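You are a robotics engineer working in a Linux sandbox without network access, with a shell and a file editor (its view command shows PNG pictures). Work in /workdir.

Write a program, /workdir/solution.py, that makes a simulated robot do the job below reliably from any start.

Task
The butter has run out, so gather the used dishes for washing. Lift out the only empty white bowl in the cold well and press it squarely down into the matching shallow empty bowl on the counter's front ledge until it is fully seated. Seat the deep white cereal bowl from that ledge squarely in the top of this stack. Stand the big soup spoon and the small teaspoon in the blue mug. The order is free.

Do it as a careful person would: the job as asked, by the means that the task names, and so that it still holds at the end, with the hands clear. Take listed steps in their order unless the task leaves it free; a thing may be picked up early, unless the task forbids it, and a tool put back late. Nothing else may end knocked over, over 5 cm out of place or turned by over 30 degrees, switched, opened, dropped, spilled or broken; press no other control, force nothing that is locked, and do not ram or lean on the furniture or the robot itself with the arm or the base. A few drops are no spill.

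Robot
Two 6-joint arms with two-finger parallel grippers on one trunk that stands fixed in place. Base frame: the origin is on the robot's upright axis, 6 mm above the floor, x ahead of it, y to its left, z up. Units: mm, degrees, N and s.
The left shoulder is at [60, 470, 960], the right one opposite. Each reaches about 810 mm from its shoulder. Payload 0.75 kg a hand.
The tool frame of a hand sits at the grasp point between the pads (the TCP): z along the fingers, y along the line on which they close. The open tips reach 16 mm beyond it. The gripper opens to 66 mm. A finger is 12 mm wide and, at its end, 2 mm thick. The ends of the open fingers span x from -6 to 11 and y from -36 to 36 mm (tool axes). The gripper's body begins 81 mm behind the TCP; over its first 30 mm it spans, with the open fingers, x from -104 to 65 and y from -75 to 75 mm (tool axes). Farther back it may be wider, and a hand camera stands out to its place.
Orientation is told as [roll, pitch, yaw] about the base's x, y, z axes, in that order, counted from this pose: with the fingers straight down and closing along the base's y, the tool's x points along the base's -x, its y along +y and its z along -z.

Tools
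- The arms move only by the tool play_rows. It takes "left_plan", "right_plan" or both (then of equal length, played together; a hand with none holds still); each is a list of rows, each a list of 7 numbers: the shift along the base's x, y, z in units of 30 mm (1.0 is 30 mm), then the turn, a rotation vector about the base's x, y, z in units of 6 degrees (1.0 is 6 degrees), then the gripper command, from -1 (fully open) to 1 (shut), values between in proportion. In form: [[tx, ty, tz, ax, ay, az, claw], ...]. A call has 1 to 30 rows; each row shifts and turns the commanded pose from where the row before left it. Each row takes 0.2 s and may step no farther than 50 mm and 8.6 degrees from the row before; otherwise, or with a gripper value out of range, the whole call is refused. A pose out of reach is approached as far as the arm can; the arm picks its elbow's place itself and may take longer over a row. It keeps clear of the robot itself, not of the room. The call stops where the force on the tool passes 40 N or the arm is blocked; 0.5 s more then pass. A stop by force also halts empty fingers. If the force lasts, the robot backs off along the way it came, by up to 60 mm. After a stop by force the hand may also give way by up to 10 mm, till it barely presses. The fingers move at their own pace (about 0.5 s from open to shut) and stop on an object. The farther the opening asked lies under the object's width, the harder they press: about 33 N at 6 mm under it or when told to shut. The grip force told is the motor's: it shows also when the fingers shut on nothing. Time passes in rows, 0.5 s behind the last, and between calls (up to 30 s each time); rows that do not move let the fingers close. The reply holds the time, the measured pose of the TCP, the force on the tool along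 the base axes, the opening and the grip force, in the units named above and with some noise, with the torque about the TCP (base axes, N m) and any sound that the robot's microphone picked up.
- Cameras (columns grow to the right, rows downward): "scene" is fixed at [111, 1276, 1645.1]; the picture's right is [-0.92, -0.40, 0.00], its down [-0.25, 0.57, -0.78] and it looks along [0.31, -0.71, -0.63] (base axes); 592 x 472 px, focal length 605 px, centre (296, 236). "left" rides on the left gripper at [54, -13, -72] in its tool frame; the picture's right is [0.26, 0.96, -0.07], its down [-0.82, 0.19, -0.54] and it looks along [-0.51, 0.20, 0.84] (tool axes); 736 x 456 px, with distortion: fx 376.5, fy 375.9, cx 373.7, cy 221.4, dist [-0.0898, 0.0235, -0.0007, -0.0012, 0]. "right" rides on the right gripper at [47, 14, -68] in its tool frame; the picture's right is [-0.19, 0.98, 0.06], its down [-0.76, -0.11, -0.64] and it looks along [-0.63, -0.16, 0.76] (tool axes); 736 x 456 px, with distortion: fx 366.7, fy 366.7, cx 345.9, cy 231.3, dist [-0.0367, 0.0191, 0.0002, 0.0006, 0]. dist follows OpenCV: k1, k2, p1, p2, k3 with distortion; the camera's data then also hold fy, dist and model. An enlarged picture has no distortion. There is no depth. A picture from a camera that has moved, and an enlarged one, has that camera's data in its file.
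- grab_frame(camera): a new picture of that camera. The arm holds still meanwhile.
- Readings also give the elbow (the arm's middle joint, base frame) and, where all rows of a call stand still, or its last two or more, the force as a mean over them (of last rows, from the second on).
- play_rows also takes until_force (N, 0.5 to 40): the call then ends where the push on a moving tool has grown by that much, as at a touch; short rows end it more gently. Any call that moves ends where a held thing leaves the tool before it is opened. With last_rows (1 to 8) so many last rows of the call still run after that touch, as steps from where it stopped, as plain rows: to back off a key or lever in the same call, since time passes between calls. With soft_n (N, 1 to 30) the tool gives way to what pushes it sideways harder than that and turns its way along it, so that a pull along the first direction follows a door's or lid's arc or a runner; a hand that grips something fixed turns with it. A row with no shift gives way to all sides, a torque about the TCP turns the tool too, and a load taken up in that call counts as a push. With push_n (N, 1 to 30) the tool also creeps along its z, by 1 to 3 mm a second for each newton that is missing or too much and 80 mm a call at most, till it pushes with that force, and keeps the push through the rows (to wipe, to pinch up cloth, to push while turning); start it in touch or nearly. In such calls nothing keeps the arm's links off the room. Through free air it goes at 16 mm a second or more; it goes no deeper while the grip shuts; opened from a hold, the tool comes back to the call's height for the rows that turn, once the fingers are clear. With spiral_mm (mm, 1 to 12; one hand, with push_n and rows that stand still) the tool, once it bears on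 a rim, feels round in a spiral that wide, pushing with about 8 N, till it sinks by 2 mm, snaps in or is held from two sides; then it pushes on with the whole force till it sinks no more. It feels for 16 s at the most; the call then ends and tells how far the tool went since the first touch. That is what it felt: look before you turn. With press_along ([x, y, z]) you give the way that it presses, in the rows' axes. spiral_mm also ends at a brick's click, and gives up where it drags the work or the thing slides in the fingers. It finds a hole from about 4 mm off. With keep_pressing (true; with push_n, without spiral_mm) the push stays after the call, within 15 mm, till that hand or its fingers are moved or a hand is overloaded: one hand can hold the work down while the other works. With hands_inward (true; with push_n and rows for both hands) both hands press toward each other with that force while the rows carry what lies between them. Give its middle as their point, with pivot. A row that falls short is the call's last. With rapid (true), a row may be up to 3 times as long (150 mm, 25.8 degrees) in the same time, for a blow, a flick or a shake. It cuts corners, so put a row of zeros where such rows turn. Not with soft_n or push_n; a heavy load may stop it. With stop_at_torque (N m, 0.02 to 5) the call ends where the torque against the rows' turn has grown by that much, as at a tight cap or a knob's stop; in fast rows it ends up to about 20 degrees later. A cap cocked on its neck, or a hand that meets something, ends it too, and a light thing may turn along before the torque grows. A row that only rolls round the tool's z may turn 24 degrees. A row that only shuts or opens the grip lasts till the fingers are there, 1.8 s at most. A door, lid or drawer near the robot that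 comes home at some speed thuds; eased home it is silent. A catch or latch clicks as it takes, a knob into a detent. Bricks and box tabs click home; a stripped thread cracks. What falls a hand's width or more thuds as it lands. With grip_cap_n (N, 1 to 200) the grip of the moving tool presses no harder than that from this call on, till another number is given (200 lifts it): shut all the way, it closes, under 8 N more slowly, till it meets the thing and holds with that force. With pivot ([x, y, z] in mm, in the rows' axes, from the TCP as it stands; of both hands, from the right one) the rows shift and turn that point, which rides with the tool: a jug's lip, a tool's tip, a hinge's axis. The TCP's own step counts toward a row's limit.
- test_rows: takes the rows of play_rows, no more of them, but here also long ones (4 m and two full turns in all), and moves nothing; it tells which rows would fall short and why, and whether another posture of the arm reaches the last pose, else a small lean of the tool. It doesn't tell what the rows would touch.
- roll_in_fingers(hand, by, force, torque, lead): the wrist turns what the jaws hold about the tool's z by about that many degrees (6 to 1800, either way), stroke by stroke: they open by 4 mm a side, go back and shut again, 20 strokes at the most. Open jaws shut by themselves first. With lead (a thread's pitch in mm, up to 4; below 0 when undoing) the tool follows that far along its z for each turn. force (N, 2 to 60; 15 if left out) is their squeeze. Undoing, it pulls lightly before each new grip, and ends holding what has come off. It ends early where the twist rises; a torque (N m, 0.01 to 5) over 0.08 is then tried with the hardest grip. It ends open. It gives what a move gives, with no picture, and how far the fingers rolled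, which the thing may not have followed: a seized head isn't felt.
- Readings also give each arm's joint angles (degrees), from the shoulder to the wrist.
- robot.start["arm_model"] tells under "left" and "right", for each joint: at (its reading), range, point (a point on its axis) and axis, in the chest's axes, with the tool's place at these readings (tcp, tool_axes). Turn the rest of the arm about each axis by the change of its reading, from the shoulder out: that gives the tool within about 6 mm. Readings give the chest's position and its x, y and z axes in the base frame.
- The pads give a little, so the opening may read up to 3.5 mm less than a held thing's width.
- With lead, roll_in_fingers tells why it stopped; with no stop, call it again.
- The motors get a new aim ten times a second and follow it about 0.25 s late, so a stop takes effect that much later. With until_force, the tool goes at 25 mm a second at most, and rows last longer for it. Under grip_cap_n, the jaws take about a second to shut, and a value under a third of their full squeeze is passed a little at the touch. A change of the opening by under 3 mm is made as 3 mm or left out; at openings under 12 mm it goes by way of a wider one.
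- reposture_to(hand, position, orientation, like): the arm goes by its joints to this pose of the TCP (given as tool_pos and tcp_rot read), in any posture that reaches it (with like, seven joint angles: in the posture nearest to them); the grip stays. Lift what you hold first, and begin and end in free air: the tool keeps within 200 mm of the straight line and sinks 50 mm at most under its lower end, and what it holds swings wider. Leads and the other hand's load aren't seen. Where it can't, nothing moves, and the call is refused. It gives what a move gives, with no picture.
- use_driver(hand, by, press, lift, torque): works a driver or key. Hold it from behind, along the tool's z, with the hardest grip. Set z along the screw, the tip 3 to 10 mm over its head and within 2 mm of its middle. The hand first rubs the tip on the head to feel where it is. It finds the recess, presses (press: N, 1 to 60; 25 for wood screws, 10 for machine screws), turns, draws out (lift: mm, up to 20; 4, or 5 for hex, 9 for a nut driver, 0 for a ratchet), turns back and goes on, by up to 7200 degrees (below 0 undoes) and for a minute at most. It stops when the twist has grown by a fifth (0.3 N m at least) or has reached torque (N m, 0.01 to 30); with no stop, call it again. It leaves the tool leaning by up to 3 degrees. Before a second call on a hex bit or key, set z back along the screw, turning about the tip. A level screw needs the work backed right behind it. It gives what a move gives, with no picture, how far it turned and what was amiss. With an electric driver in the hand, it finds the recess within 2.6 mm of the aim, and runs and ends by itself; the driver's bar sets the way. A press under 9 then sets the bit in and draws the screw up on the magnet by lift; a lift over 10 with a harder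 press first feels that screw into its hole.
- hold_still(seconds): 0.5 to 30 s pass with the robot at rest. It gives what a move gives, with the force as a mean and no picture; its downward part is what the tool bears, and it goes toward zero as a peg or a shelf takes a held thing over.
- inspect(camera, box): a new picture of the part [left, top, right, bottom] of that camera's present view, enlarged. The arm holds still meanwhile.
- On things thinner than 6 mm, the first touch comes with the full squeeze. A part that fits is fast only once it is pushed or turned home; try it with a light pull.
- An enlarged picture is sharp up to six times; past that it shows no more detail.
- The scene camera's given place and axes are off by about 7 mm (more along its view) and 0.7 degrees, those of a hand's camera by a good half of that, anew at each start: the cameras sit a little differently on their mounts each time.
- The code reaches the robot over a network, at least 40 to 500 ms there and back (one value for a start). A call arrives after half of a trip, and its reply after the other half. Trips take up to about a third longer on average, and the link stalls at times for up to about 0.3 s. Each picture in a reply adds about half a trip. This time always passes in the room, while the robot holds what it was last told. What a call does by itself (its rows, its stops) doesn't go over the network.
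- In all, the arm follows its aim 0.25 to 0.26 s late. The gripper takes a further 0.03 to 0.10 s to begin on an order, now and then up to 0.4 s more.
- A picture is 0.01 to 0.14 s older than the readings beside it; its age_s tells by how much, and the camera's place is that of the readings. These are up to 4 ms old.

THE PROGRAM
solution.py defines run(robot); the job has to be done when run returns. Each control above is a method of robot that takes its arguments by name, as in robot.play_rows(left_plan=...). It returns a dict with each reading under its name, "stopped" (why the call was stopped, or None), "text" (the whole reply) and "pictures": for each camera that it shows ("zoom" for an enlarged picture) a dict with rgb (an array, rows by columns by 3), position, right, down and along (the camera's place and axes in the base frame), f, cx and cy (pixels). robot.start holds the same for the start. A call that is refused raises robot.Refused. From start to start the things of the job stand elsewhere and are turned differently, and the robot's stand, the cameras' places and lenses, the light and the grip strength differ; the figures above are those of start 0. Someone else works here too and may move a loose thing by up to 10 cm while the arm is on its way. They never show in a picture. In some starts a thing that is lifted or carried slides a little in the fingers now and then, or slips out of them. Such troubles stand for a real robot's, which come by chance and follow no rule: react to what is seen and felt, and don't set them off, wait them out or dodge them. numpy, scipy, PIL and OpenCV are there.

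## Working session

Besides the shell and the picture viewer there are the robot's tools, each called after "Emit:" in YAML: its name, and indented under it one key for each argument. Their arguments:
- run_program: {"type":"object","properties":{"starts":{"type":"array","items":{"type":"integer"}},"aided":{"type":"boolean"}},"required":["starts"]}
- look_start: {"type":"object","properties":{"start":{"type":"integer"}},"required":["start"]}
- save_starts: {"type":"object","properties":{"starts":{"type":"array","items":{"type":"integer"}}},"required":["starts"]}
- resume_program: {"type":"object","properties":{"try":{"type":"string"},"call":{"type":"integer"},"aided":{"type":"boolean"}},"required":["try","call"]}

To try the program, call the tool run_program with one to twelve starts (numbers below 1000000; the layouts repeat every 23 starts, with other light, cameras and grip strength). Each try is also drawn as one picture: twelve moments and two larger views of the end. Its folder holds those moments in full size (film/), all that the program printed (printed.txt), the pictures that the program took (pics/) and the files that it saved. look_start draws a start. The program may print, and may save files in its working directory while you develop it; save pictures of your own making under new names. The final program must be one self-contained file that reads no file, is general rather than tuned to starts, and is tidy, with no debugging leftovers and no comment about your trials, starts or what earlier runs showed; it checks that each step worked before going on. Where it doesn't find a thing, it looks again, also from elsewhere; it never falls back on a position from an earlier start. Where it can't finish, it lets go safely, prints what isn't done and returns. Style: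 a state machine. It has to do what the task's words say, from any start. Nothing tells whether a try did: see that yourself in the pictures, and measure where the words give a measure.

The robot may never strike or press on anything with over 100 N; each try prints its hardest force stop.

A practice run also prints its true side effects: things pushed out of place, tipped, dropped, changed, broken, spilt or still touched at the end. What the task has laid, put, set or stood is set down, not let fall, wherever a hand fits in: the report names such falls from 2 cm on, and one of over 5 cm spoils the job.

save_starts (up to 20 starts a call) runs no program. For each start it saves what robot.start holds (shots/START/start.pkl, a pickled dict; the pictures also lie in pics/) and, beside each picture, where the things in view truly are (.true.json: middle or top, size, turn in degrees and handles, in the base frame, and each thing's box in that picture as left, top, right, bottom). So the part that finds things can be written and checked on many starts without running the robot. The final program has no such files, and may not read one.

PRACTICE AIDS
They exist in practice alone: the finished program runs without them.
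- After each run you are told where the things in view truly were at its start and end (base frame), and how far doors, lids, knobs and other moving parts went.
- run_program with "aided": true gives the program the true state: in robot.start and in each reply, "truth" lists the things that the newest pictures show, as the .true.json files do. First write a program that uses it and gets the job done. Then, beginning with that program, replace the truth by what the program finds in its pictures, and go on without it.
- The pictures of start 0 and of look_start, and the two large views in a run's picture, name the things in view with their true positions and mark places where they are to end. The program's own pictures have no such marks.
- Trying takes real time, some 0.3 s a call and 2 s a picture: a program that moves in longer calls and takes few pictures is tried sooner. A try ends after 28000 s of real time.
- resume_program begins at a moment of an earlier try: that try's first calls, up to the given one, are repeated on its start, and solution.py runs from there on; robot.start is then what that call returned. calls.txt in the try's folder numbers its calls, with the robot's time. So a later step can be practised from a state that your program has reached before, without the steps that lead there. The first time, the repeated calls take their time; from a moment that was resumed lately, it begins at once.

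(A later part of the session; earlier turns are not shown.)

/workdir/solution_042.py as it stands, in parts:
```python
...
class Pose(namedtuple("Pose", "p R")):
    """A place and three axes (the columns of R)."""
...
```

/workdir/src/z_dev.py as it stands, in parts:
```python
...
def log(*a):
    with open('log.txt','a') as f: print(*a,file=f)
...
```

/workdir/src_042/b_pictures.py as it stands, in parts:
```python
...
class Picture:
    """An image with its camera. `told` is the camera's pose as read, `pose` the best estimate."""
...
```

Emit:
run_program:
  starts: [128,105,82,59,101,110]
  aided: true

```text
start 128: the program ran to its end; ended at 329 s after 171 calls; force stops 1, the hardest at 40 N; side effects: none; picture: runs/044_start128/film.png
truly, at the start (base frame, mm): butter bowl middle [656.0, 171.0, 784.0], turned -85.0 degrees; spare bowl top [442.0, 135.0, 899.0], turned -86.0 degrees; cereal bowl middle [439.0, 309.0, 927.0], turned 28.0 degrees; butter bowl top [656.0, 171.0, 765.0], turned -85.0 degrees; soup spoon middle [348.0, -107.0, 902.0], turned 179.0 degrees; teaspoon middle [527.0, -257.0, 900.0], turned 94.0 degrees; spare bowl middle [442.0, 135.0, 918.0], turned -86.0 degrees; mug middle [502.0, -82.0, 941.0], turned 180.0 degrees; fridge switch middle [274.0, -82.0, 786.0], turned to 10.0 degrees (shut -10.0, open 10.0); fridge thermostat middle [268.0, -167.0, 783.0], turned to -25.0 degrees (shut -75.0, open 75.0); cold well thermostat middle [262.0, 353.0, 783.0], turned to -25.0 degrees (shut -75.0, open 75.0); cooling switch middle [268.0, 438.0, 786.0], turned to 10.0 degrees (shut -10.0, open 10.0); foil lid middle [602.0, -19.0, 821.0], its own corners [[574.0, -23.0, 822.0], [612.0, -47.0, 830.0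], [630.0, -14.0, 819.0], [593.0, 8.0, 813.0]], 100% lying open
truly, at the end (base frame, mm): butter bowl middle [439.0, 134.0, 928.0], turned -24.0 degrees; spare bowl top [437.0, 137.0, 899.0], turned -84.0 degrees; cereal bowl middle [436.0, 140.0, 947.0], turned -104.0 degrees; butter bowl top [440.0, 133.0, 909.0], turned -24.0 degrees; soup spoon middle [348.0, -107.0, 902.0], turned 179.0 degrees; mug top [520.0, -82.0, 900.0], turned 180.0 degrees; teaspoon middle [527.0, -257.0, 900.0], turned 94.0 degrees; kitchen scale tare button middle [527.0, -507.0, 912.0], slid to -0.0 (shut 0.0, open 2.0); kitchen scale middle [629.0, -507.0, 902.0], turned -122.0 degrees; spare bowl middle [437.0, 137.0, 918.0], turned -84.0 degrees; side plate middle [394.0, 840.0, 934.0], turned -94.0 degrees; side plate middle [394.0, 840.0, 928.0], turned -99.0 degrees; side plate middle [394.0, 840.0, 922.0], turned -87.0 degrees
truly, parts that move: fridge switch turns from -10 (shut) to 10 (open) degrees: 10 at the start, 10 to 10 on the way, 10 at the end; fridge thermostat turns from -75 (shut) to 75 (open) degrees: -25 at the start, -25 to -25 on the way, -25 at the end; cold well thermostat turns from -75 (shut) to 75 (open) degrees: -25 at the start, -25 to -25 on the way, -25 at the end; cooling switch turns from -10 (shut) to 10 (open) degrees: 10 at the start, 10 to 10 on the way, 10 at the end; kitchen scale tare button slides from 0 (shut) to 2 (open) mm: -0 at the start, -0 to -0 on the way, -0 at the end
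Setback: the left hand has lost its hold
All done.

start 105: the program ran to its end; ended at 254 s after 134 calls; force stops 2, the hardest at 40 N; side effects: none; picture: runs/044_start105/film.png
truly, at the start (base frame, mm): butter bowl middle [656.0, 171.0, 784.0], turned -85.0 degrees; spare bowl top [442.0, 135.0, 899.0], turned -86.0 degrees; cereal bowl middle [439.0, 309.0, 927.0], turned 28.0 degrees; butter bowl top [656.0, 171.0, 765.0], turned -85.0 degrees; soup spoon middle [348.0, -107.0, 902.0], turned 179.0 degrees; teaspoon middle [527.0, -257.0, 900.0], turned 94.0 degrees; spare bowl middle [442.0, 135.0, 918.0], turned -86.0 degrees; mug middle [502.0, -82.0, 941.0], turned 180.0 degrees; fridge switch middle [274.0, -82.0, 786.0], turned to 10.0 degrees (shut -10.0, open 10.0); fridge thermostat middle [268.0, -167.0, 783.0], turned to -25.0 degrees (shut -75.0, open 75.0); cold well thermostat middle [262.0, 353.0, 783.0], turned to -25.0 degrees (shut -75.0, open 75.0); cooling switch middle [268.0, 438.0, 786.0], turned to 10.0 degrees (shut -10.0, open 10.0); foil lid middle [602.0, -19.0, 821.0], its own corners [[574.0, -23.0, 822.0], [612.0, -47.0, 830.0], [630.0, -14.0, 819.0], [593.0, 8.0, 813.0]], 100% lying open
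truly, at the end (base frame, mm): butter bowl middle [444.0, 133.0, 927.0], turned -45.0 degrees; spare bowl top [443.0, 134.0, 899.0], turned -85.0 degrees; cereal bowl middle [444.0, 133.0, 942.0], turned -130.0 degrees; butter bowl top [444.0, 132.0, 908.0], turned -45.0 degrees; soup spoon middle [348.0, -107.0, 902.0], turned 179.0 degrees; teaspoon middle [527.0, -257.0, 900.0], turned 94.0 degrees; kitchen scale tare button middle [527.0, -507.0, 912.0], slid to -0.0 (shut 0.0, open 2.0); kitchen scale middle [629.0, -507.0, 902.0], turned -122.0 degrees; spare bowl middle [443.0, 134.0, 918.0], turned -85.0 degrees
truly, parts that move: fridge switch turns from -10 (shut) to 10 (open) degrees: 10 at the start, 10 to 10 on the way, 10 at the end; fridge thermostat turns from -75 (shut) to 75 (open) degrees: -25 at the start, -25 to -25 on the way, -25 at the end; cold well thermostat turns from -75 (shut) to 75 (open) degrees: -25 at the start, -25 to -25 on the way, -25 at the end; cooling switch turns from -10 (shut) to 10 (open) degrees: 10 at the start, 10 to 10 on the way, 10 at the end; kitchen scale tare button slides from 0 (shut) to 2 (open) mm: -0 at the start, -0 to -0 on the way, -0 at the end; canopy light switch turns from -10 (shut) to 10 (open) degrees: 10 at the start, 10 to 10 on the way, 10 at the end
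Setback: the left hand has lost its hold
All done.

start 82: the program ran to its end; ended at 272 s after 138 calls; force stops 2, the hardest at 40 N; side effects: none; picture: runs/044_start82/film.png
truly, at the start (base frame, mm): butter bowl middle [656.0, 171.0, 784.0], turned -85.0 degrees; spare bowl top [442.0, 135.0, 899.0], turned -86.0 degrees; cereal bowl middle [439.0, 309.0, 927.0], turned 28.0 degrees; butter bowl top [656.0, 171.0, 765.0], turned -85.0 degrees; soup spoon middle [348.0, -107.0, 902.0], turned 179.0 degrees; teaspoon middle [527.0, -257.0, 900.0], turned 94.0 degrees; spare bowl middle [442.0, 135.0, 918.0], turned -86.0 degrees; mug middle [502.0, -82.0, 941.0], turned 180.0 degrees; fridge switch middle [274.0, -82.0, 786.0], turned to 10.0 degrees (shut -10.0, open 10.0); fridge thermostat middle [268.0, -167.0, 783.0], turned to -25.0 degrees (shut -75.0, open 75.0); cold well thermostat middle [262.0, 353.0, 783.0], turned to -25.0 degrees (shut -75.0, open 75.0); cooling switch middle [268.0, 438.0, 786.0], turned to 10.0 degrees (shut -10.0, open 10.0)
truly, at the end (base frame, mm): butter bowl middle [448.0, 131.0, 927.0], turned -112.0 degrees; spare bowl top [448.0, 131.0, 899.0], turned -92.0 degrees; cereal bowl middle [449.0, 132.0, 942.0], turned -113.0 degrees; butter bowl top [448.0, 132.0, 908.0], turned -112.0 degrees; soup spoon middle [348.0, -107.0, 902.0], turned 179.0 degrees; mug top [520.0, -82.0, 900.0], turned 180.0 degrees; teaspoon middle [527.0, -257.0, 900.0], turned 94.0 degrees; kitchen scale tare button middle [527.0, -507.0, 912.0], slid to -0.0 (shut 0.0, open 2.0); kitchen scale middle [629.0, -507.0, 902.0], turned -122.0 degrees; side plate middle [394.0, 840.0, 934.0], turned -94.0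 degrees; spare bowl middle [448.0, 131.0, 918.0], turned -92.0 degrees; side plate middle [394.0, 840.0, 928.0], turned -99.0 degrees; side plate middle [394.0, 840.0, 922.0], turned -87.0 degrees
truly, parts that move: fridge switch turns from -10 (shut) to 10 (open) degrees: 10 at the start, 10 to 10 on the way, 10 at the end; fridge thermostat turns from -75 (shut) to 75 (open) degrees: -25 at the start, -25 to -25 on the way, -25 at the end; cold well thermostat turns from -75 (shut) to 75 (open) degrees: -25 at the start, -25 to -25 on the way, -25 at the end; cooling switch turns from -10 (shut) to 10 (open) degrees: 10 at the start, 10 to 10 on the way, 10 at the end; kitchen scale tare button slides from 0 (shut) to 2 (open) mm: -0 at the start, -0 to -0 on the way, -0 at the end
Setback: the left hand has lost its hold
Setback: the left hand has lost its hold
All done.

start 59: the program ran to its end; ended at 372 s after 201 calls; force stops 1, the hardest at 40 N; side effects: none; picture: runs/044_start59/film.png
truly, at the start (base frame, mm): butter bowl middle [656.0, 171.0, 784.0], turned -85.0 degrees; spare bowl top [442.0, 135.0, 899.0], turned -86.0 degrees; cereal bowl middle [439.0, 309.0, 927.0], turned 28.0 degrees; butter bowl top [656.0, 171.0, 765.0], turned -85.0 degrees; soup spoon middle [348.0, -107.0, 902.0], turned 179.0 degrees; mug top [520.0, -82.0, 900.0], turned 180.0 degrees; teaspoon middle [527.0, -257.0, 900.0], turned 94.0 degrees; side plate middle [394.0, 840.0, 934.0], turned -94.0 degrees; side plate middle [394.0, 840.0, 928.0], turned -99.0 degrees; side plate middle [394.0, 840.0, 922.0], turned -87.0 degrees; side plate middle [394.0, 840.0, 915.0], turned -87.0 degrees; side plate middle [394.0, 840.0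, 909.0], turned -93.0 degrees; side plate middle [394.0, 840.0, 903.0], turned -107.0 degrees; mug middle [502.0, -82.0, 941.0], turned 180.0 degrees; spare bowl middle [442.0, 135.0, 918.0], turned -86.0 degrees; fridge thermostat middle [268.0, -167.0, 783.0], turned to -25.0 degrees (shut -75.0, open 75.0)
truly, at the end (base frame, mm): butter bowl middle [445.0, 133.0, 927.0], turned -128.0 degrees; spare bowl top [446.0, 134.0, 899.0], turned -88.0 degrees; cereal bowl middle [443.0, 138.0, 946.0], turned 11.0 degrees; butter bowl top [445.0, 133.0, 908.0], turned -128.0 degrees; soup spoon middle [348.0, -107.0, 902.0], turned 179.0 degrees; mug top [520.0, -82.0, 900.0], turned 180.0 degrees; teaspoon middle [527.0, -257.0, 900.0], turned 94.0 degrees; kitchen scale tare button middle [527.0, -507.0, 912.0], slid to -0.0 (shut 0.0, open 2.0); kitchen scale middle [629.0, -507.0, 902.0], turned -122.0 degrees; side plate middle [394.0, 840.0, 934.0], turned -94.0 degrees; spare bowl middle [446.0, 134.0, 918.0], turned -88.0 degrees; side plate middle [394.0, 840.0, 928.0], turned -99.0 degrees
truly, parts that move: fridge thermostat turns from -75 (shut) to 75 (open) degrees: -25 at the start, -25 to -25 on the way, -25 at the end; kitchen scale tare button slides from 0 (shut) to 2 (open) mm: -0 at the start, -0 to -0 on the way, -0 at the end; plate cupboard drawer slides from 0 (shut) to 475 (open) mm: 0 at the start, 0 to 0 on the way, 0 at the end
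Setback: the left hand has lost its hold
Setback: it can't be seen how the butter bowl sits
Setback: the left hand has lost its hold
Setback: the left arm has no room at the butter bowl
Setback: the left arm has no room at the butter bowl
Setback: the left arm has no room at the butter bowl
Setback: the left arm has no room at the butter bowl
Setback: the left arm has no room at the butter bowl
Setback: the left arm has no room at the butter bowl
Not done: cereal bowl

start 101: the program ran to its end; ended at 272 s after 138 calls; force stops 5, the hardest at 40 N; side effects: none; picture: runs/044_start101/film.png
truly, at the start (base frame, mm): butter bowl middle [748.0, 486.0, 794.0], turned -95.0 degrees; spare bowl top [562.0, 470.0, 909.0], turned -86.0 degrees; cereal bowl middle [612.0, 646.0, 937.0], turned 80.0 degrees; butter bowl top [748.0, 486.0, 775.0], turned -95.0 degrees; soup spoon middle [406.0, 224.0, 912.0], turned -99.0 degrees; teaspoon middle [538.0, 80.0, 910.0], turned 165.0 degrees; mug middle [537.0, 307.0, 950.0], turned -26.0 degrees; spare bowl middle [562.0, 470.0, 928.0], turned -86.0 degrees; fridge switch middle [341.0, 282.0, 795.0], turned to 10.0 degrees (shut -10.0, open 10.0); mug middle [578.0, -581.0, 950.0], turned -117.0 degrees; tumbler middle [470.0, -730.0, 945.0], turned -97.0 degrees; foil lid middle [674.0, 303.0, 830.0], its own corners [[645.0, 302.0, 832.0], [680.0, 273.0, 839.0], [703.0, 304.0, 828.0], [668.0, 330.0, 822.0]], 100% lying open
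truly, at the end (base frame, mm): butter bowl middle [561.0, 471.0, 936.0], turned -19.0 degrees; spare bowl top [561.0, 471.0, 909.0], turned -79.0 degrees; cereal bowl middle [561.0, 471.0, 952.0], turned 56.0 degrees; butter bowl top [561.0, 471.0, 917.0], turned -19.0 degrees; soup spoon middle [406.0, 224.0, 912.0], turned -99.0 degrees; teaspoon middle [538.0, 80.0, 910.0], turned 165.0 degrees; spare bowl middle [561.0, 471.0, 928.0], turned -79.0 degrees; mug middle [537.0, 307.0, 950.0], turned -26.0 degrees; mug middle [578.0, -581.0, 950.0], turned -117.0 degrees; tumbler middle [470.0, -730.0, 945.0], turned -97.0 degrees
truly, parts that move: fridge switch turns from -10 (shut) to 10 (open) degrees: 10 at the start, 10 to 10 on the way, 10 at the end; cold well thermostat turns from -75 (shut) to 75 (open) degrees: -25 at the start, -25 to -25 on the way, -25 at the end
Setback: the left hand has lost its hold
Setback: the left hand has lost its hold
All done.

start 110: the program ran to its end; ended at 260 s after 123 calls; force stops 0; side effects: none; picture: runs/044_start110/film.png
truly, at the start (base frame, mm): butter bowl middle [636.0, -279.0, 798.0], turned -102.0 degrees; spare bowl top [400.0, -309.0, 913.0], turned -91.0 degrees; cereal bowl middle [446.0, -124.0, 941.0], turned 74.0 degrees; butter bowl top [636.0, -279.0, 779.0], turned -102.0 degrees; soup spoon middle [278.0, -509.0, 916.0], turned 107.0 degrees; mug top [451.0, -500.0, 914.0], turned 156.0 degrees; teaspoon middle [400.0, -704.0, 914.0], turned -57.0 degrees; side plate middle [472.0, 412.0, 948.0], turned -102.0 degrees; side plate middle [472.0, 413.0, 942.0], turned -107.0 degrees; mug middle [435.0, -492.0, 954.0], turned 156.0 degrees; side plate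 middle [472.0, 413.0, 935.0], turned -95.0 degrees; side plate middle [472.0, 413.0, 929.0], turned -94.0 degrees; spare bowl middle [400.0, -309.0, 932.0], turned -91.0 degrees; side plate middle [472.0, 413.0, 923.0], turned -101.0 degrees; side plate middle [472.0, 413.0, 917.0], turned -114.0 degrees; foil lid middle [569.0, -465.0, 834.0], its own corners [[540.0, -466.0, 836.0], [575.0, -494.0, 844.0], [597.0, -464.0, 833.0], [563.0, -438.0, 826.0]], 100% lying open
truly, at the end (base frame, mm): butter bowl middle [398.0, -304.0, 940.0], turned 65.0 degrees; spare bowl top [399.0, -303.0, 913.0], turned -95.0 degrees; cereal bowl middle [399.0, -302.0, 956.0], turned 85.0 degrees; butter bowl top [398.0, -304.0, 922.0], turned 65.0 degrees; soup spoon middle [278.0, -509.0, 916.0], turned 107.0 degrees; mug top [451.0, -500.0, 914.0], turned 156.0 degrees; teaspoon middle [400.0, -704.0, 914.0], turned -57.0 degrees; mug middle [435.0, -492.0, 954.0], turned 156.0 degrees; side plate middle [472.0, 412.0, 948.0], turned -102.0 degrees; side plate middle [472.0, 413.0, 942.0], turned -107.0 degrees; side plate middle [472.0, 413.0, 935.0], turned -95.0 degrees; side plate middle [472.0, 413.0, 929.0], turned -94.0 degrees; side plate middle [472.0, 413.0, 923.0], turned -101.0 degrees; side plate middle [472.0, 413.0, 917.0], turned -114.0 degrees; spare bowl middle [399.0, -303.0, 932.0], turned -95.0 degrees; foil lid middle [569.0, -465.0, 834.0], its own corners [[540.0, -466.0, 836.0], [575.0, -495.0, 843.0], [597.0, -464.0, 833.0], [563.0, -438.0, 827.0]], 100% lying open
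Setback: the cereal bowl is not seen where it was
Setback: the right hand has lost its hold
All done.
```

```bash
cd /workdir && for s in 128 59; do echo "=== $s"; sed -n '/INJECTED/,$p' runs/044_start$s/log.txt | grep -v -e "     play" -e "    sight" | cut -c1-210 | head -90; done
```

```text
=== 128
  INJECTED DROP at [  0.   35.3 107.1]
STATE recover cereal bowl call 128 t 219.5 cpu 14
STATE find_bowl cereal bowl call 128 t 219.5 cpu 14
  ERR butt2 [10.6 -2.9  3. ] blue1 [ 8.3 -1.8  8.6] counter 900.7
  GRASP left 32 clear 38 [518.9 307.8 959.1] fingers [-0.3  0.  -0.9] q [ -18.2   43.6   44.9   -2.5  112.6 -107.6] turns [-0. -0.] relay None
STATE find_fallen_bowl cereal bowl call 128 t 219.5 cpu 14
  TRUE butter bowl [438.0, 126.0, 931.0] moved [  3. -14.   2.] yaw -29.0 tilt 12 z [885.0, 977.0]
  TRUE cereal bowl [435.0, 136.0, 949.0] moved [  -4. -173.   22.] yaw -109.0 tilt 9 z [901.0, 996.0]
  FALLEN False [448.8 307.6 968.6] 0.0 {'name': 'cereal bowl', 'centre': [435.0, 136.0, 949.0], 'size': [150.0, 148.0, 68.0], 'yaw': -109.0, 'tilt': 9, 'foot_top_z': [901.0, 996.0]}
  GRASP left 32 clear 38 [518.9 307.8 959.1] fingers [-0.3  0.  -0.9] q [ -18.1   43.6   44.9   -2.5  112.6 -107.7] turns [-0. -0.] relay None
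STATE square_bowl cereal bowl call 141 t 269.4 cpu 54
  top tilt [0.2 9.5] true 9
  eased -1.7 [ 4.4 -5.6  9.1]
  TRUE butter bowl [439.0, 134.0, 928.0] moved [ 1.  8. -3.] yaw -24.0 tilt 4 z [896.0, 960.0]
  TRUE cereal bowl [436.0, 141.0, 947.0] moved [ 1.  5. -2.] yaw -104.0 tilt 1 z [912.0, 983.0]
  top tilt [-1.   0.5] true 1
STATE press_bowl cereal bowl call 163 t 307.5 cpu 55
  pressed 18 at 4.1
  top tilt [-1.1  0.7] true 1
STATE finish cereal bowl call 171 t 328.3 cpu 56
=== 59
  INJECTED DROP at [ -0.2  50.8 107.4]
STATE recover cereal bowl call 75 t 129.9 cpu 11
STATE find_bowl cereal bowl call 75 t 129.9 cpu 11
  ERR butt2 [ 9.3 -3.1 -4.7] blue1 [ 7.5 -3.9  0.7] counter 893.2
  GRASP left 32 clear 37 [390.4 270.3 952.1] fingers [ 0.3  0.2 -0.9] q [-41.1   3.6 108.8  23.5  64.9  11.9] turns [-0.  0.] relay None
STATE find_fallen_bowl cereal bowl call 75 t 129.9 cpu 11
  TRUE butter bowl [443.0, 121.0, 933.0] moved [ -2. -16.   6.] yaw -128.0 tilt 17 z [879.0, 986.0]
  TRUE cereal bowl [447.0, 155.0, 959.0] moved [   8. -154.   32.] yaw 0.0 tilt 27 z [890.0, 1028.0]
  TRUE spare bowl [443.0, 135.0, 918.0] moved [-1. -2.  0.] yaw -87.0 tilt 0 z [893.0, 943.0]
  FALLEN True [422.2 228.7 941. ] 20.4 {'name': 'cereal bowl', 'centre': [447.0, 155.0, 959.0], 'size': [150.0, 148.0, 68.0], 'yaw': 0.0, 'tilt': 27, 'foot_top_z': [890.0, 1028.0]}
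SETBACK Setback("it can't be seen how the butter bowl sits")
STATE recover cereal bowl call 121 t 223.3 cpu 24
STATE find_bowl cereal bowl call 121 t 223.3 cpu 24
  ERR cere2 [-20.9  54.6 -73.1] FALLEN centre [429.3 221.9 923. ] tilt 22 butt4 [166.9 791.4  -7.5] blue1 [ 7.  -2.9  3.8] counter 896.4
  GRASP left 33 clear 62 [443.8 275.6 971.9] fingers [-0.1 -0.3 -0.9] q [-28.9  15.3  87.    5.9  81.  -13. ] turns [21.1 -5.4] relay None
STATE take_bowl cereal bowl call 132 t 247.8 cpu 28
  still scene True 0.62 1.00 [ 0.4 -0.2  0.2]
  eased -2.8 [ 1.3 -1.3  5.8]
SETBACK Setback('the left hand has lost its hold')
STATE recover cereal bowl call 142 t 262.7 cpu 28
STATE find_bowl cereal bowl call 143 t 264.4 cpu 28
  ERR butt4 [166.9 791.4  -7.5] blue1 [ 7.  -2.9  3.8] counter 896.4
  GRASP left 33 clear 62 [443.8 275.6 971.9] fingers [-0.1 -0.3 -0.9] q [-28.9  15.3  87.    5.9  81.  -13. ] turns [21.1 -5.4] relay None
STATE find_fallen_bowl cereal bowl call 143 t 264.4 cpu 28
  FALLEN True [452.2 142.  990. ] 27.1 {'name': 'cereal bowl', 'centre': [447.0, 155.0, 959.0], 'size': [150.0, 148.0, 68.0], 'yaw': 0.0, 'tilt': 27, 'foot_top_z': [890.0, 1028.0]}
  top tilt [0.8 1.4] true 17
  GRASP left 33 clear 62 [443.8 275.6 971.9] fingers [-0.1 -0.3 -0.9] q [-29.   15.4  86.8   5.9  81.1 -13. ] turns [21.1 -5.4] relay None
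STATE find_bowl cereal bowl call 149 t 275.2 cpu 31
  ERR cere3 [  7.2 -17.9 -35.2] FALLEN centre [456.5 152.5 962.3] tilt 27 butt4 [164.4 790.2  -9.6] blue1 [ 7.4 -2.9  4. ] counter 896.4
  GRASP left 33 clear 87 [ 471.8  201.3 1015.8] fingers [-0.1 -0.3 -0.9] q [-36.5  32.2  52.    9.5 103.8 160.6] turns [26.6 -4. ] relay None
STATE take_bowl cereal bowl call 151 t 282.7 cpu 33
  still scene True 0.78 0.97 [-0.  -0.   0.2]
  eased -3.0 [ 23.5 -17.7   7. ]
STATE carry_bowl cereal bowl call 162 t 301.9 cpu 33
SETBACK Setback('the left arm has no room at the butter bowl')
STATE recover cereal bowl call 162 t 301.9 cpu 33
STATE carry_bowl cereal bowl call 163 t 303.6 cpu 33
SETBACK Setback('the left arm has no room at the butter bowl')
STATE recover cereal bowl call 163 t 303.6 cpu 33
STATE carry_bowl cereal bowl call 163 t 303.6 cpu 33
SETBACK Setback('the left arm has no room at the butter bowl')
STATE recover cereal bowl call 163 t 303.6 cpu 33
STATE put_back cereal bowl call 163 t 303.6 cpu 33
STATE recover cereal bowl call 170 t 314.0 cpu 33
STATE find_bowl cereal bowl call 170 t 314.0 cpu 33
  ERR butt4 [164.4 790.2  -9.6] blue1 [ 7.4 -2.9  4. ] counter 896.4
  GRASP left 33 clear 87 [ 471.8  201.3 1015.8] fingers [-0.1 -0.3 -0.9] q [-36.5  32.2  52.    9.5 103.8 160.6] turns [26.6 -4. ] relay None
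STATE find_fallen_bowl cereal bowl call 170 t 314.0 cpu 33
  TRUE butter bowl [446.0, 124.0, 930.0] moved [ 3.  3. -3.] yaw -127.0 tilt 9 z [889.0, 970.0]
  TRUE cereal bowl [444.0, 133.0, 949.0] moved [ -3. -22. -10.] yaw 10.0 tilt 4 z [907.0, 991.0]
  TRUE spare bowl [446.0, 131.0, 918.0] moved [ 3. -4.  0.] yaw -86.0 tilt 0 z [893.0, 943.0]
  FALLEN True [456.5 127.4 988.9] 3.8 {'name': 'cereal bowl', 'centre': [444.0, 133.0, 949.0], 'size': [150.0, 148.0, 68.0], 'yaw': 10.0, 'tilt': 4, 'foot_top_z': [907.0, 991.0]}
  top tilt [0.5 1.2] true 9
  GRASP left 33 clear 87 [ 471.8  201.3 1015.8] fingers [-0.1 -0.3 -0.9] q [-36.5  32.3  52.    9.5 103.8 160.6] turns [26.6 -4. ] relay None
STATE find_bowl cereal bowl call 176 t 327.2 cpu 35
  ERR cere4 [ 9.9  1.1 -6.5] FALLEN centre [453.  131.8 950.3] tilt 4 butt4 [158.9 785.4   5.7] blue1 [ 7.6 -2.9  4.1] counter 896.4
  GRASP left 33 clear 66 [418.9  73.3 980.2] fingers [ 0.2  0.3 -0.9] q [-53.8  44.4  37.8  17.3 105.2 -19.7] turns [-4.   1.6] relay None
STATE take_bowl cereal bowl call 179 t 335.5 cpu 37
  still scene True 0.66 0.85 [0.2 0.6 0.5]
  eased -1.5 [ 20.8 -29.    6.3]
STATE carry_bowl cereal bowl call 190 t 350.4 cpu 37
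SETBACK Setback('the left arm has no room at the butter bowl')
STATE recover cereal bowl call 190 t 350.4 cpu 37
STATE carry_bowl cereal bowl call 192 t 353.8 cpu 37
SETBACK Setback('the left arm has no room at the butter bowl')
STATE recover cereal bowl call 192 t 353.8 cpu 37
STATE carry_bowl cereal bowl call 192 t 353.8 cpu 37
SETBACK Setback('the left arm has no room at the butter bowl')
STATE recover cereal bowl call 192 t 353.8 cpu 37
STATE put_back cereal bowl call 192 t 353.8 cpu 37
STATE recover cereal bowl call 199 t 364.6 cpu 37
STATE finish cereal bowl call 200 t 366.3 cpu 37
```

```bash
cd /workdir && cat src/c_vessels.py; sed -n '/^class Dish/,/^class Spoon/p' src/e_world.py; ls runs/044_start59/*fallen*
```

```text
# ------------------------------------------------------------------ bowls and mug in pictures

AROUND = heading(np.arange(0, 360, 3.0))
SWINGS = np.vstack([ZERO, 7 * AROUND[::20], 15 * AROUND[::12], 24 * AROUND[::8]])


class Vessel:
    """The shape of something round. Its place is the middle of its rim."""

    def __init__(self, radius, height, lip, wall=(), slant=0.0, bite=0.0, nesting=0.0):
        self.radius, self.height, self.depth = radius, height, height - 6
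        self.slant = slant  # of the wall just under the rim
        self.bite = bite  # how far the fingertips should reach past the rim
        self.nesting = nesting  # how far its rim stands over that of a shallow bowl in which it is seated
        bend = np.radians(np.linspace(-60, 170, 24))
        rings = [np.column_stack([radius - lip + lip * np.cos(bend), lip * np.sin(bend) - lip])]
        if wall:
            levels = np.linspace(-height, -2 * lip, len(wall) + 1)
            z = np.linspace(levels[0], levels[-1], 25)
            rings.append(np.column_stack([PchipInterpolator(levels, [*wall, radius - 0.6 * lip])(z), z]))
        self.profile = np.vstack(rings)
        radii = [*(wall or [radius]), radius]
        self.skin = np.vstack([AROUND[::5] * r + UP * z
                               for r, z in zip(radii, np.linspace(-height, 0, len(radii)))])

    def nested_in(self, lower):
        """The shape of the stack that it makes when seated in another."""
        stack = copy.copy(self)
        stack.height = lower.height + self.nesting
        stack.profile = np.vstack([self.profile, lower.profile - [0, self.nesting]])
        stack.skin = np.vstack([self.skin, lower.skin - UP * self.nesting])
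        return stack

    def outline(self, pose, eye):
        """Points of the outline as seen from `eye`, and their outward normals."""
        eye = pose.local(eye)
        r, z = self.profile.T
        slope = np.arctan2(r - (AROUND @ eye)[:, None], eye[2] - z)
        ring, slope = slope.argmax(1), slope.max(1)[:, None]
        points = AROUND * r[ring, None] + UP * z[ring, None]
        return pose.apply(points), (AROUND * np.cos(slope) + UP * np.sin(slope)) @ pose.R.T


SHALLOW = Vessel(75.8, 49.5, 2.8, (31, 48.2, 58.5, 66.3), 26, 19, 8)
DEEP = Vessel(75.0, 68.5, 1.0, (34, 49.9, 63.8, 71.5), 19, 26, 25)
MUG = Vessel(39.0, 95.0, 0.5)

# A vessel as one picture shows it. `support` is the share of the seen outline that has an edge on it,
# `seen` the share in view; the misfit of a small change d (shift, tilt) is `gain @ d - rest`.
Fit = namedtuple("Fit", "pose support seen gain rest")


def edge_offsets(picture, points, normals, reach, pixel):
    """For each outline point: how far out the clearest edge lies, its strength, and if it is seen."""
    step = max(pixel / 2, reach / 24)
    offsets = np.arange(-int(reach / step) - 2, int(reach / step) + 3) * step
    lines = points[:, None] + normals[:, None] * offsets[:, None]
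    along = unit(np.roll(points, 1, 0) - np.roll(points, -1, 0))[:, None]
    tone = np.mean([picture.sample(picture.tone, lines + along * s) for s in (-1.2, 0, 1.2)], 0)
    strength = norm(gaussian_filter1d(tone, 1.3, axis=1, order=1, mode="nearest"))
    crest = (strength[:, 1:-1] >= strength[:, :-2]) & (strength[:, 1:-1] > strength[:, 2:])
    best = 1 + (crest * (strength * np.exp(-0.7 * (offsets / reach) ** 2))[:, 1:-1]).argmax(1)
    before, at, after = (strength[np.arange(len(points)), best + k] for k in (-1, 0, 1))
    between = np.clip(0.5 * (before - after) / np.minimum(before - 2 * at + after, -1e-6), -1, 1)
    return offsets[best] + between * step, at * pixel / step, picture.sees(lines).all(1)


def fit_vessel(picture, shape, guess, reach=7.0, shift=(60, 60, 40), tilt=2.0, pivot=None):
    """Snaps a shape to the edges round a pose that may be off by `shift`, and by `tilt` about a pivot."""
    pivot = guess.p if pivot is None else pivot
    pixel = picture.pixel_size(guess.p)
    noise = max(0.5 * pixel, 0.3)
    prior = np.diag(np.array([*shift, tilt, tilt]) ** -2.0)
    pose, state = guess, np.zeros(5)
    for share in (1, 0.7, 0.5, 0.3, 0.2, 0.2):
        width = max(reach * share, 2.2 * pixel, 1.5)
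        points, normals = shape.outline(pose, picture.pose.p)
        offsets, strength, seen = edge_offsets(picture, points, normals, width, pixel)
        usable = seen & (strength > 0.08)
        if usable.sum() < 20:
            return None
        levers = np.cross(points - pivot - state[:3], normals)
        slopes, change = np.column_stack([normals, np.radians(levers[:, :2])]), np.zeros(5)
        for scale in np.geomspace(width / 2, max(noise, width / 8), 6):
            weight = usable / (1 + ((offsets - slopes @ change) / scale) ** 2) ** 2 / (3 * noise) ** 2
            change = np.linalg.solve(slopes.T * weight @ slopes + prior,
                                     slopes.T * weight @ offsets - prior @ state)
        state += change
        pose = Pose(pivot + state[:3], turn([*state[3:], 0])).times(guess.shifted(-pivot))
    misfit = offsets - slopes @ change
    basis, gain = np.linalg.qr(slopes * np.sqrt(weight)[:, None])
    support = (usable & (np.abs(misfit) < 1.5 * noise)).sum() / seen.sum()
    return Fit(pose, support, seen.mean(), gain, basis.T @ (misfit * np.sqrt(weight)))


def fit_tilted(picture, shape, guess, pivot, shift, support, slides=(ZERO,)):
    """The best fit of a shape that may have swung any way about a pivot, and slid, or None."""
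    rated = []
    for slide, swing in itertools.product(slides, SWINGS):
        hinge = pivot + slide / 2
        fit = fit_vessel(picture, shape, swung(guess.shifted(slide), hinge, swing), 9, shift, 8, hinge)
        if fit and fit.seen > 0.3 and fit.support > support:
            rated.append(((fit.support - 0.3) * fit.seen - norm(slide) / 250, fit))
    return top_rated(rated)


def ring_candidates(picture, shape, centre, half, rise, count, swing=ZERO):
    """Scores and poses of likely rims within `half` of centre and `rise` of its plane, the best first.

    The plane is level, but for the rotation vector `swing`.
    """
    picture = copy.copy(picture)
    picture.pose = swung(picture.pose, centre, -swing)
    step = max(shape.radius / 45, 0.8 * picture.pixel_size(centre))
    grid = plane_grid(centre, half + 1.2 * shape.radius, step)
    field = blur(edge_field(picture, grid, 0.08), 1.0)
    drop = picture.pose.p[2] - centre[2]
    if drop < 2 * rise + 20:
        return []
    rises = np.linspace(-rise, rise, 2 * int(rise / drop * shape.radius / step + 0.5) + 1)
    rises -= rises.mean()
    scores = np.array([match_outline(field, AROUND * shape.radius * drop / (drop - r) / step, AROUND)
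                       for r in rises])
    best, heights = scores.max(0) * (np.abs(grid - centre).max(2) <= half), centre[2] + rises[scores.argmax(0)]
    return [(best[cell], swung(upright(picture.onto(grid[cell], heights[cell])), centre, swing))
            for cell in peaks(best, int(0.5 * shape.radius / step), count)]


def is_empty(picture, shape, pose):
    """Whether a bowl's inside looks plain rather than patchy."""
    points = pose.apply(np.linspace(0.1, 0.85, 12)[:, None, None] * shape.radius * AROUND)
    shade, seen = np.log(picture.sample(picture.rgb, points) + 8), picture.sees(points)
    pairs = seen & np.roll(seen, 4, 1)
    return pairs.any() and np.abs(shade - np.roll(shade, 4, 1))[pairs].mean() < 0.11


def bowls_in(picture, shapes, centre, half):
    """Scores and fits of bowls with rims at about the height of centre, the best first."""
    found = []
    for score, pose in ring_candidates(picture, shapes[0], centre, half, 30, 8):
        fits = [fit_vessel(picture, shape, pose) for shape in shapes if score > 0.25]
        fit = max(filter(None, fits), key=lambda f: f.support, default=None)
        if fit and fit.seen > 0.55 and abs(fit.pose.p[2] - centre[2]) < 60:
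            found.append((score / fit.seen * (1 + fit.support) / 2, fit))
    return sorted(found, key=lambda entry: -entry[0])


def fallen_bowls_in(picture, shape, centre, half):
    """Yields the fits of empty bowls round centre, however they lie; the level ones come first."""
    for swing in SWINGS:
        for _, pose in ring_candidates(picture, shape, centre, half, 55, 4, swing):
            fit = fit_vessel(picture, shape, pose, 9, tilt=8)
            if fit and fit.seen > 0.55 and fit.support > 0.7 and is_empty(picture, shape, fit.pose):
                yield fit


def wall_blueness(picture, rim):
    facing = heading(bearing(picture.pose.p - rim) + np.arange(-60, 61, 10.0)) * MUG.radius
    points = rim + facing - UP * np.arange(20, 85, 10)[:, None, None]
    colours = picture.sample(picture.rgb, points)[picture.sees(points)]
    return np.median(blueness(colours)) if len(colours) else 0.0


def mug_in(picture, centre, half):
    """The fit of the mug-sized ring with the bluest wall under it, or None."""
    grid = plane_grid(centre - UP * MUG.height / 2, half, 6.0)
    blue = blur(np.maximum(blueness(picture.sample(blur(picture.rgb, 1.5), grid)), 0), 3)
    best, best_score = None, 0.03
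    for cell in peaks(blue, 21, 4):
        for score, pose in ring_candidates(picture, MUG, grid[cell] + UP * MUG.height / 2, 70, 25, 2):
            fit = fit_vessel(picture, MUG, pose, 5.0)
            if fit and fit.seen > 0.55 and fit.support > 0.55:
                score *= fit.support * (wall_blueness(picture, fit.pose.p) + 0.05)
                if score > best_score:
                    best, best_score = fit, score
    return best


class Dish:
    """A bowl or the mug. Each time it comes to stand somewhere, its place is estimated anew."""

    def __init__(self, survey, name, shape, foot=0.0):
        self.survey, self.name, self.shape = survey, name, shape
        self.place, self.known, self.fallen = (name, 0), False, False
        survey.add(name, [0], 1.0)
        self.expect(upright(ZERO), foot + shape.height, 1.0)

    def expect(self, pose, height, spread):
        """Takes the rim to be about there, `height` over the counter give or take `spread`, and level.

        For a fallen dish, neither its height nor its tilt is taken for granted.
        """
        swing = swing_between(UP, pose.R[:, 2]) * self.fallen
        spreads = (20, 8, 8) if self.fallen else (spread, 0.01, 0.01)
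        self.survey.add(self.place, [*pose.p[:2], height, *swing[:2]], [100, 100, *spreads])

    def put(self, pose, height, spread):
        """Starts on a new place."""
        self.place, self.known = (self.name, self.place[1] + 1), True
        self.expect(pose, height, spread)

    @property
    def height(self):
        return self.survey.value[self.place][2]

    @property
    def pose(self):
        return self.survey.pose_of(self.place)

    @property
    def rim(self):
        return self.pose.p

    @property
    def hull(self):
        return self.pose.apply(self.shape.skin)

    def note(self, picture, fit):
        return self.survey.note(picture, fit, self.place, self.name)


class Spoon:
runs/044_start59/k077_find_fallen_bowl_s.pkl
runs/044_start59/k078_find_fallen_bowl_s.pkl
runs/044_start59/k079_find_fallen_bowl_s.pkl
runs/044_start59/k081_find_fallen_bowl_l.pkl
runs/044_start59/k083_find_fallen_bowl_l.pkl
runs/044_start59/k085_find_fallen_bowl_l.pkl
runs/044_start59/k086_find_fallen_bowl_s.pkl
runs/044_start59/k088_find_fallen_bowl_s.pkl
runs/044_start59/k089_find_fallen_bowl_s.pkl
runs/044_start59/k091_find_fallen_bowl_l.pkl
runs/044_start59/k093_find_fallen_bowl_l.pkl
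runs/044_start59/k095_find_fallen_bowl_l.pkl
runs/044_start59/k097_find_fallen_bowl_l.pkl
runs/044_start59/k099_find_fallen_bowl_l.pkl
runs/044_start59/k102_find_fallen_bowl_r.pkl
runs/044_start59/k104_find_fallen_bowl_r.pkl
runs/044_start59/k106_find_fallen_bowl_r.pkl
runs/044_start59/k108_find_fallen_bowl_r.pkl
runs/044_start59/k110_find_fallen_bowl_r.pkl
runs/044_start59/k112_find_fallen_bowl_r.pkl
runs/044_start59/k114_find_fallen_bowl_r.pkl
runs/044_start59/k117_find_fallen_bowl_l.pkl
runs/044_start59/k119_find_fallen_bowl_l.pkl
runs/044_start59/k121_find_fallen_bowl_l.pkl
runs/044_start59/k145_find_fallen_bowl_s.pkl
runs/044_start59/k146_find_fallen_bowl_s.pkl
runs/044_start59/k147_find_fallen_bowl_s.pkl
runs/044_start59/k149_find_fallen_bowl_l.pkl
runs/044_start59/k172_find_fallen_bowl_s.pkl
runs/044_start59/k173_find_fallen_bowl_s.pkl
runs/044_start59/k174_find_fallen_bowl_s.pkl
runs/044_start59/k176_find_fallen_bowl_l.pkl
```

```bash
cd /workdir && python - <<'E'
import glob,re,numpy as np
v={'butter':[],'cereal':[]}; d=[]
for f in sorted(glob.glob('runs/0[2-4]*/log.txt')):
    cur=None; last={}
    for l in open(f):
        if l.startswith('STATE press_bowl'): cur=l.split()[2]
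        m=re.match(r'  pressed 18 at (\S+)',l)
        if m: v[cur].append(float(m[1])); last[cur]=float(m[1])
    if len(last)==2: d.append((round(last['cereal']-last['butter'],1),f[5:-8]))
for k in v: print(k,len(v[k]),np.percentile(v[k],[0,2,10,50,90,98,100]))
d.sort(); print(np.percentile([x[0] for x in d],[0,2,10,50,90,98,100]),d[-8:])
E
ls runs/*/k*fallen*_s.pkl | cut -d/ -f2 | sort | uniq -c | awk '{printf "%s:%s ",$2,$1}'; df -h /workdir | tail -1
```

```text
butter 102 [-3.7   -3.298 -2.09  -0.25   2.19   3.798  4.5  ]
cereal 82 [-2.4   -0.756  0.42   1.8    3.59   4.314  4.5  ]
[-1.7  -0.9   0.6   2.1   3.1   3.72  5.7 ] [(3.2, '020_start59'), (3.2, '040_start93'), (3.3, '035_start78'), (3.4, '039_start96'), (3.5, '020_start57'), (3.6, '039_start88'), (3.9, '041_start97'), (5.7, '044_start128')]
040_start90:3 040_start91:3 040_start93:3 040_start97:3 040_start98:3 040_start99:3 041_start91:2 041_start93:5 041_start96:2 041_start97:2 041_start98:2 041_start99:2 044_start101:7 044_start105:4 044_start110:4 044_start128:4 044_start59:12 044_start82:6 /dev/vda        252G   16G   66G  19% /
```

```bash
cd /workdir && ls dev; cat > dev/fallen2.py <<'E'
import sys,pickle,glob,re
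sys.path.insert(0,'/workdir')
from solution_042 import *
from multiprocessing import Pool
np.set_printoptions(precision=0,suppress=True)
def load(f):
    d=pickle.load(open(f,'rb')); p=Picture.__new__(Picture); p.__dict__.update(d['pic'])
    p.pose=Pose(*p.pose); p.told=Pose(*p.told); p.tool=p.tool and Pose(*p.tool); p.rgb=p.rgb.astype(np.float32)
    return d,p
E
sed -n '/^class Picture/,/def project/p' src/b_pictures.py; grep -ln "d\['pic'\]" dev/*.py | head -3; nproc
```

```text
_sol.py
arrive.py
brief.sh
cal_all.pkl
cams.py
cereal.py
core0.py
ed.py
exp1.py
exp2.py
exp_base.py
fake.py
fit0.py
fit1.py
fit2.py
gaps.py
hop_geo.py
last_experiment.py
lg.sh
lib.py
lifts.sh
lint.py
mont.py
rows.pkl
s128.py
show.py
slid.py
slid2.py
slid3.py
slidpairs.pkl
slips.py
spoon_cands
stops.py
summ.py
summ2.py
t1.py
t10.py
t11.py
t12.py
t13.py
t14.py
t15.py
t16.py
t17.py
t18.py
t19.py
t2.py
t20.py
t21.py
t22.py
t23.py
t3.py
t30.py
t31.py
t32.py
t33.py
t34.py
t35.py
t36.py
t37.py
t4.py
t40.py
t41.py
t42.py
t43.py
t44.pkl
t44.py
t5.py
t6.py
t7.py
t8.py
t9.py
util.py
views.pkl
views2.pkl
welldepth.py
x1.py
x2.py
x_head.py
z_dev_009.py
z_dev_drops.py.txt
z_grasp1.py
class Picture:
    """An image with its camera. `told` is the camera's pose as read, `pose` the best estimate."""

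    def __init__(self, data, camera, tool=None, joints=None, gap=None):
        self.camera, self.tool, self.joints = camera, tool, joints
        self.rgb = np.asarray(data["rgb"], np.float32)
        self.tone = np.sqrt(self.rgb + 4)
        self.soft = blur(self.tone, 0.7)
        u, _, vt = np.linalg.svd(np.column_stack([data["right"], data["down"], data["along"]]))
        self.pose = self.told = Pose(np.array(data["position"], float), u @ vt)
        self.focal = np.array([data["f"], data.get("fy", data["f"])], float)
        self.middle = np.array([data["cx"], data["cy"]]) - 0.5
        self.dist = np.array(data.get("dist", np.zeros(5)), float)
        self.size = np.array(self.rgb.shape[1::-1])
        self.free = np.ones(self.rgb.shape[:2], np.float32)
        if tool is not None:
            for finger in tool.apply(finger_sections(gap, 16)):
                for piece in zip(finger, finger[1:]):
                    self.hide(np.vstack(piece))
            self.free = cv2.erode(self.free, cv2.getStructuringElement(cv2.MORPH_ELLIPSE, (33, 33)))

    def hide(self, points):
        """Marks what lies behind the hull of these points as not seen."""
        pixels = np.clip(self.project(points), -4000, 4000).astype(np.int32)
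        cv2.fillConvexPoly(self.free, cv2.convexHull(pixels), 0)

    def hide_balls(self, some_balls):
        for ball in some_balls:
            pixel = np.clip(self.project(ball[:3]), -4000, 4000).astype(int)
            cv2.circle(self.free, pixel.tolist(), int(min(ball[3] / self.pixel_size(ball[:3]), 500)), 0, -1)

    def without(self, hulls):
        """A copy in which these hulls hide what lies behind them."""
        other = copy.copy(self)
        other.free = self.free.copy()
        for points in hulls:
            ahead = points[self.pose.local(points)[:, 2] > 0.4 * norm(points - self.pose.p)]
            if len(ahead) > 2:
                other.hide(ahead)
        return other

    def project(self, points):
dev/fallen2.py
2
```

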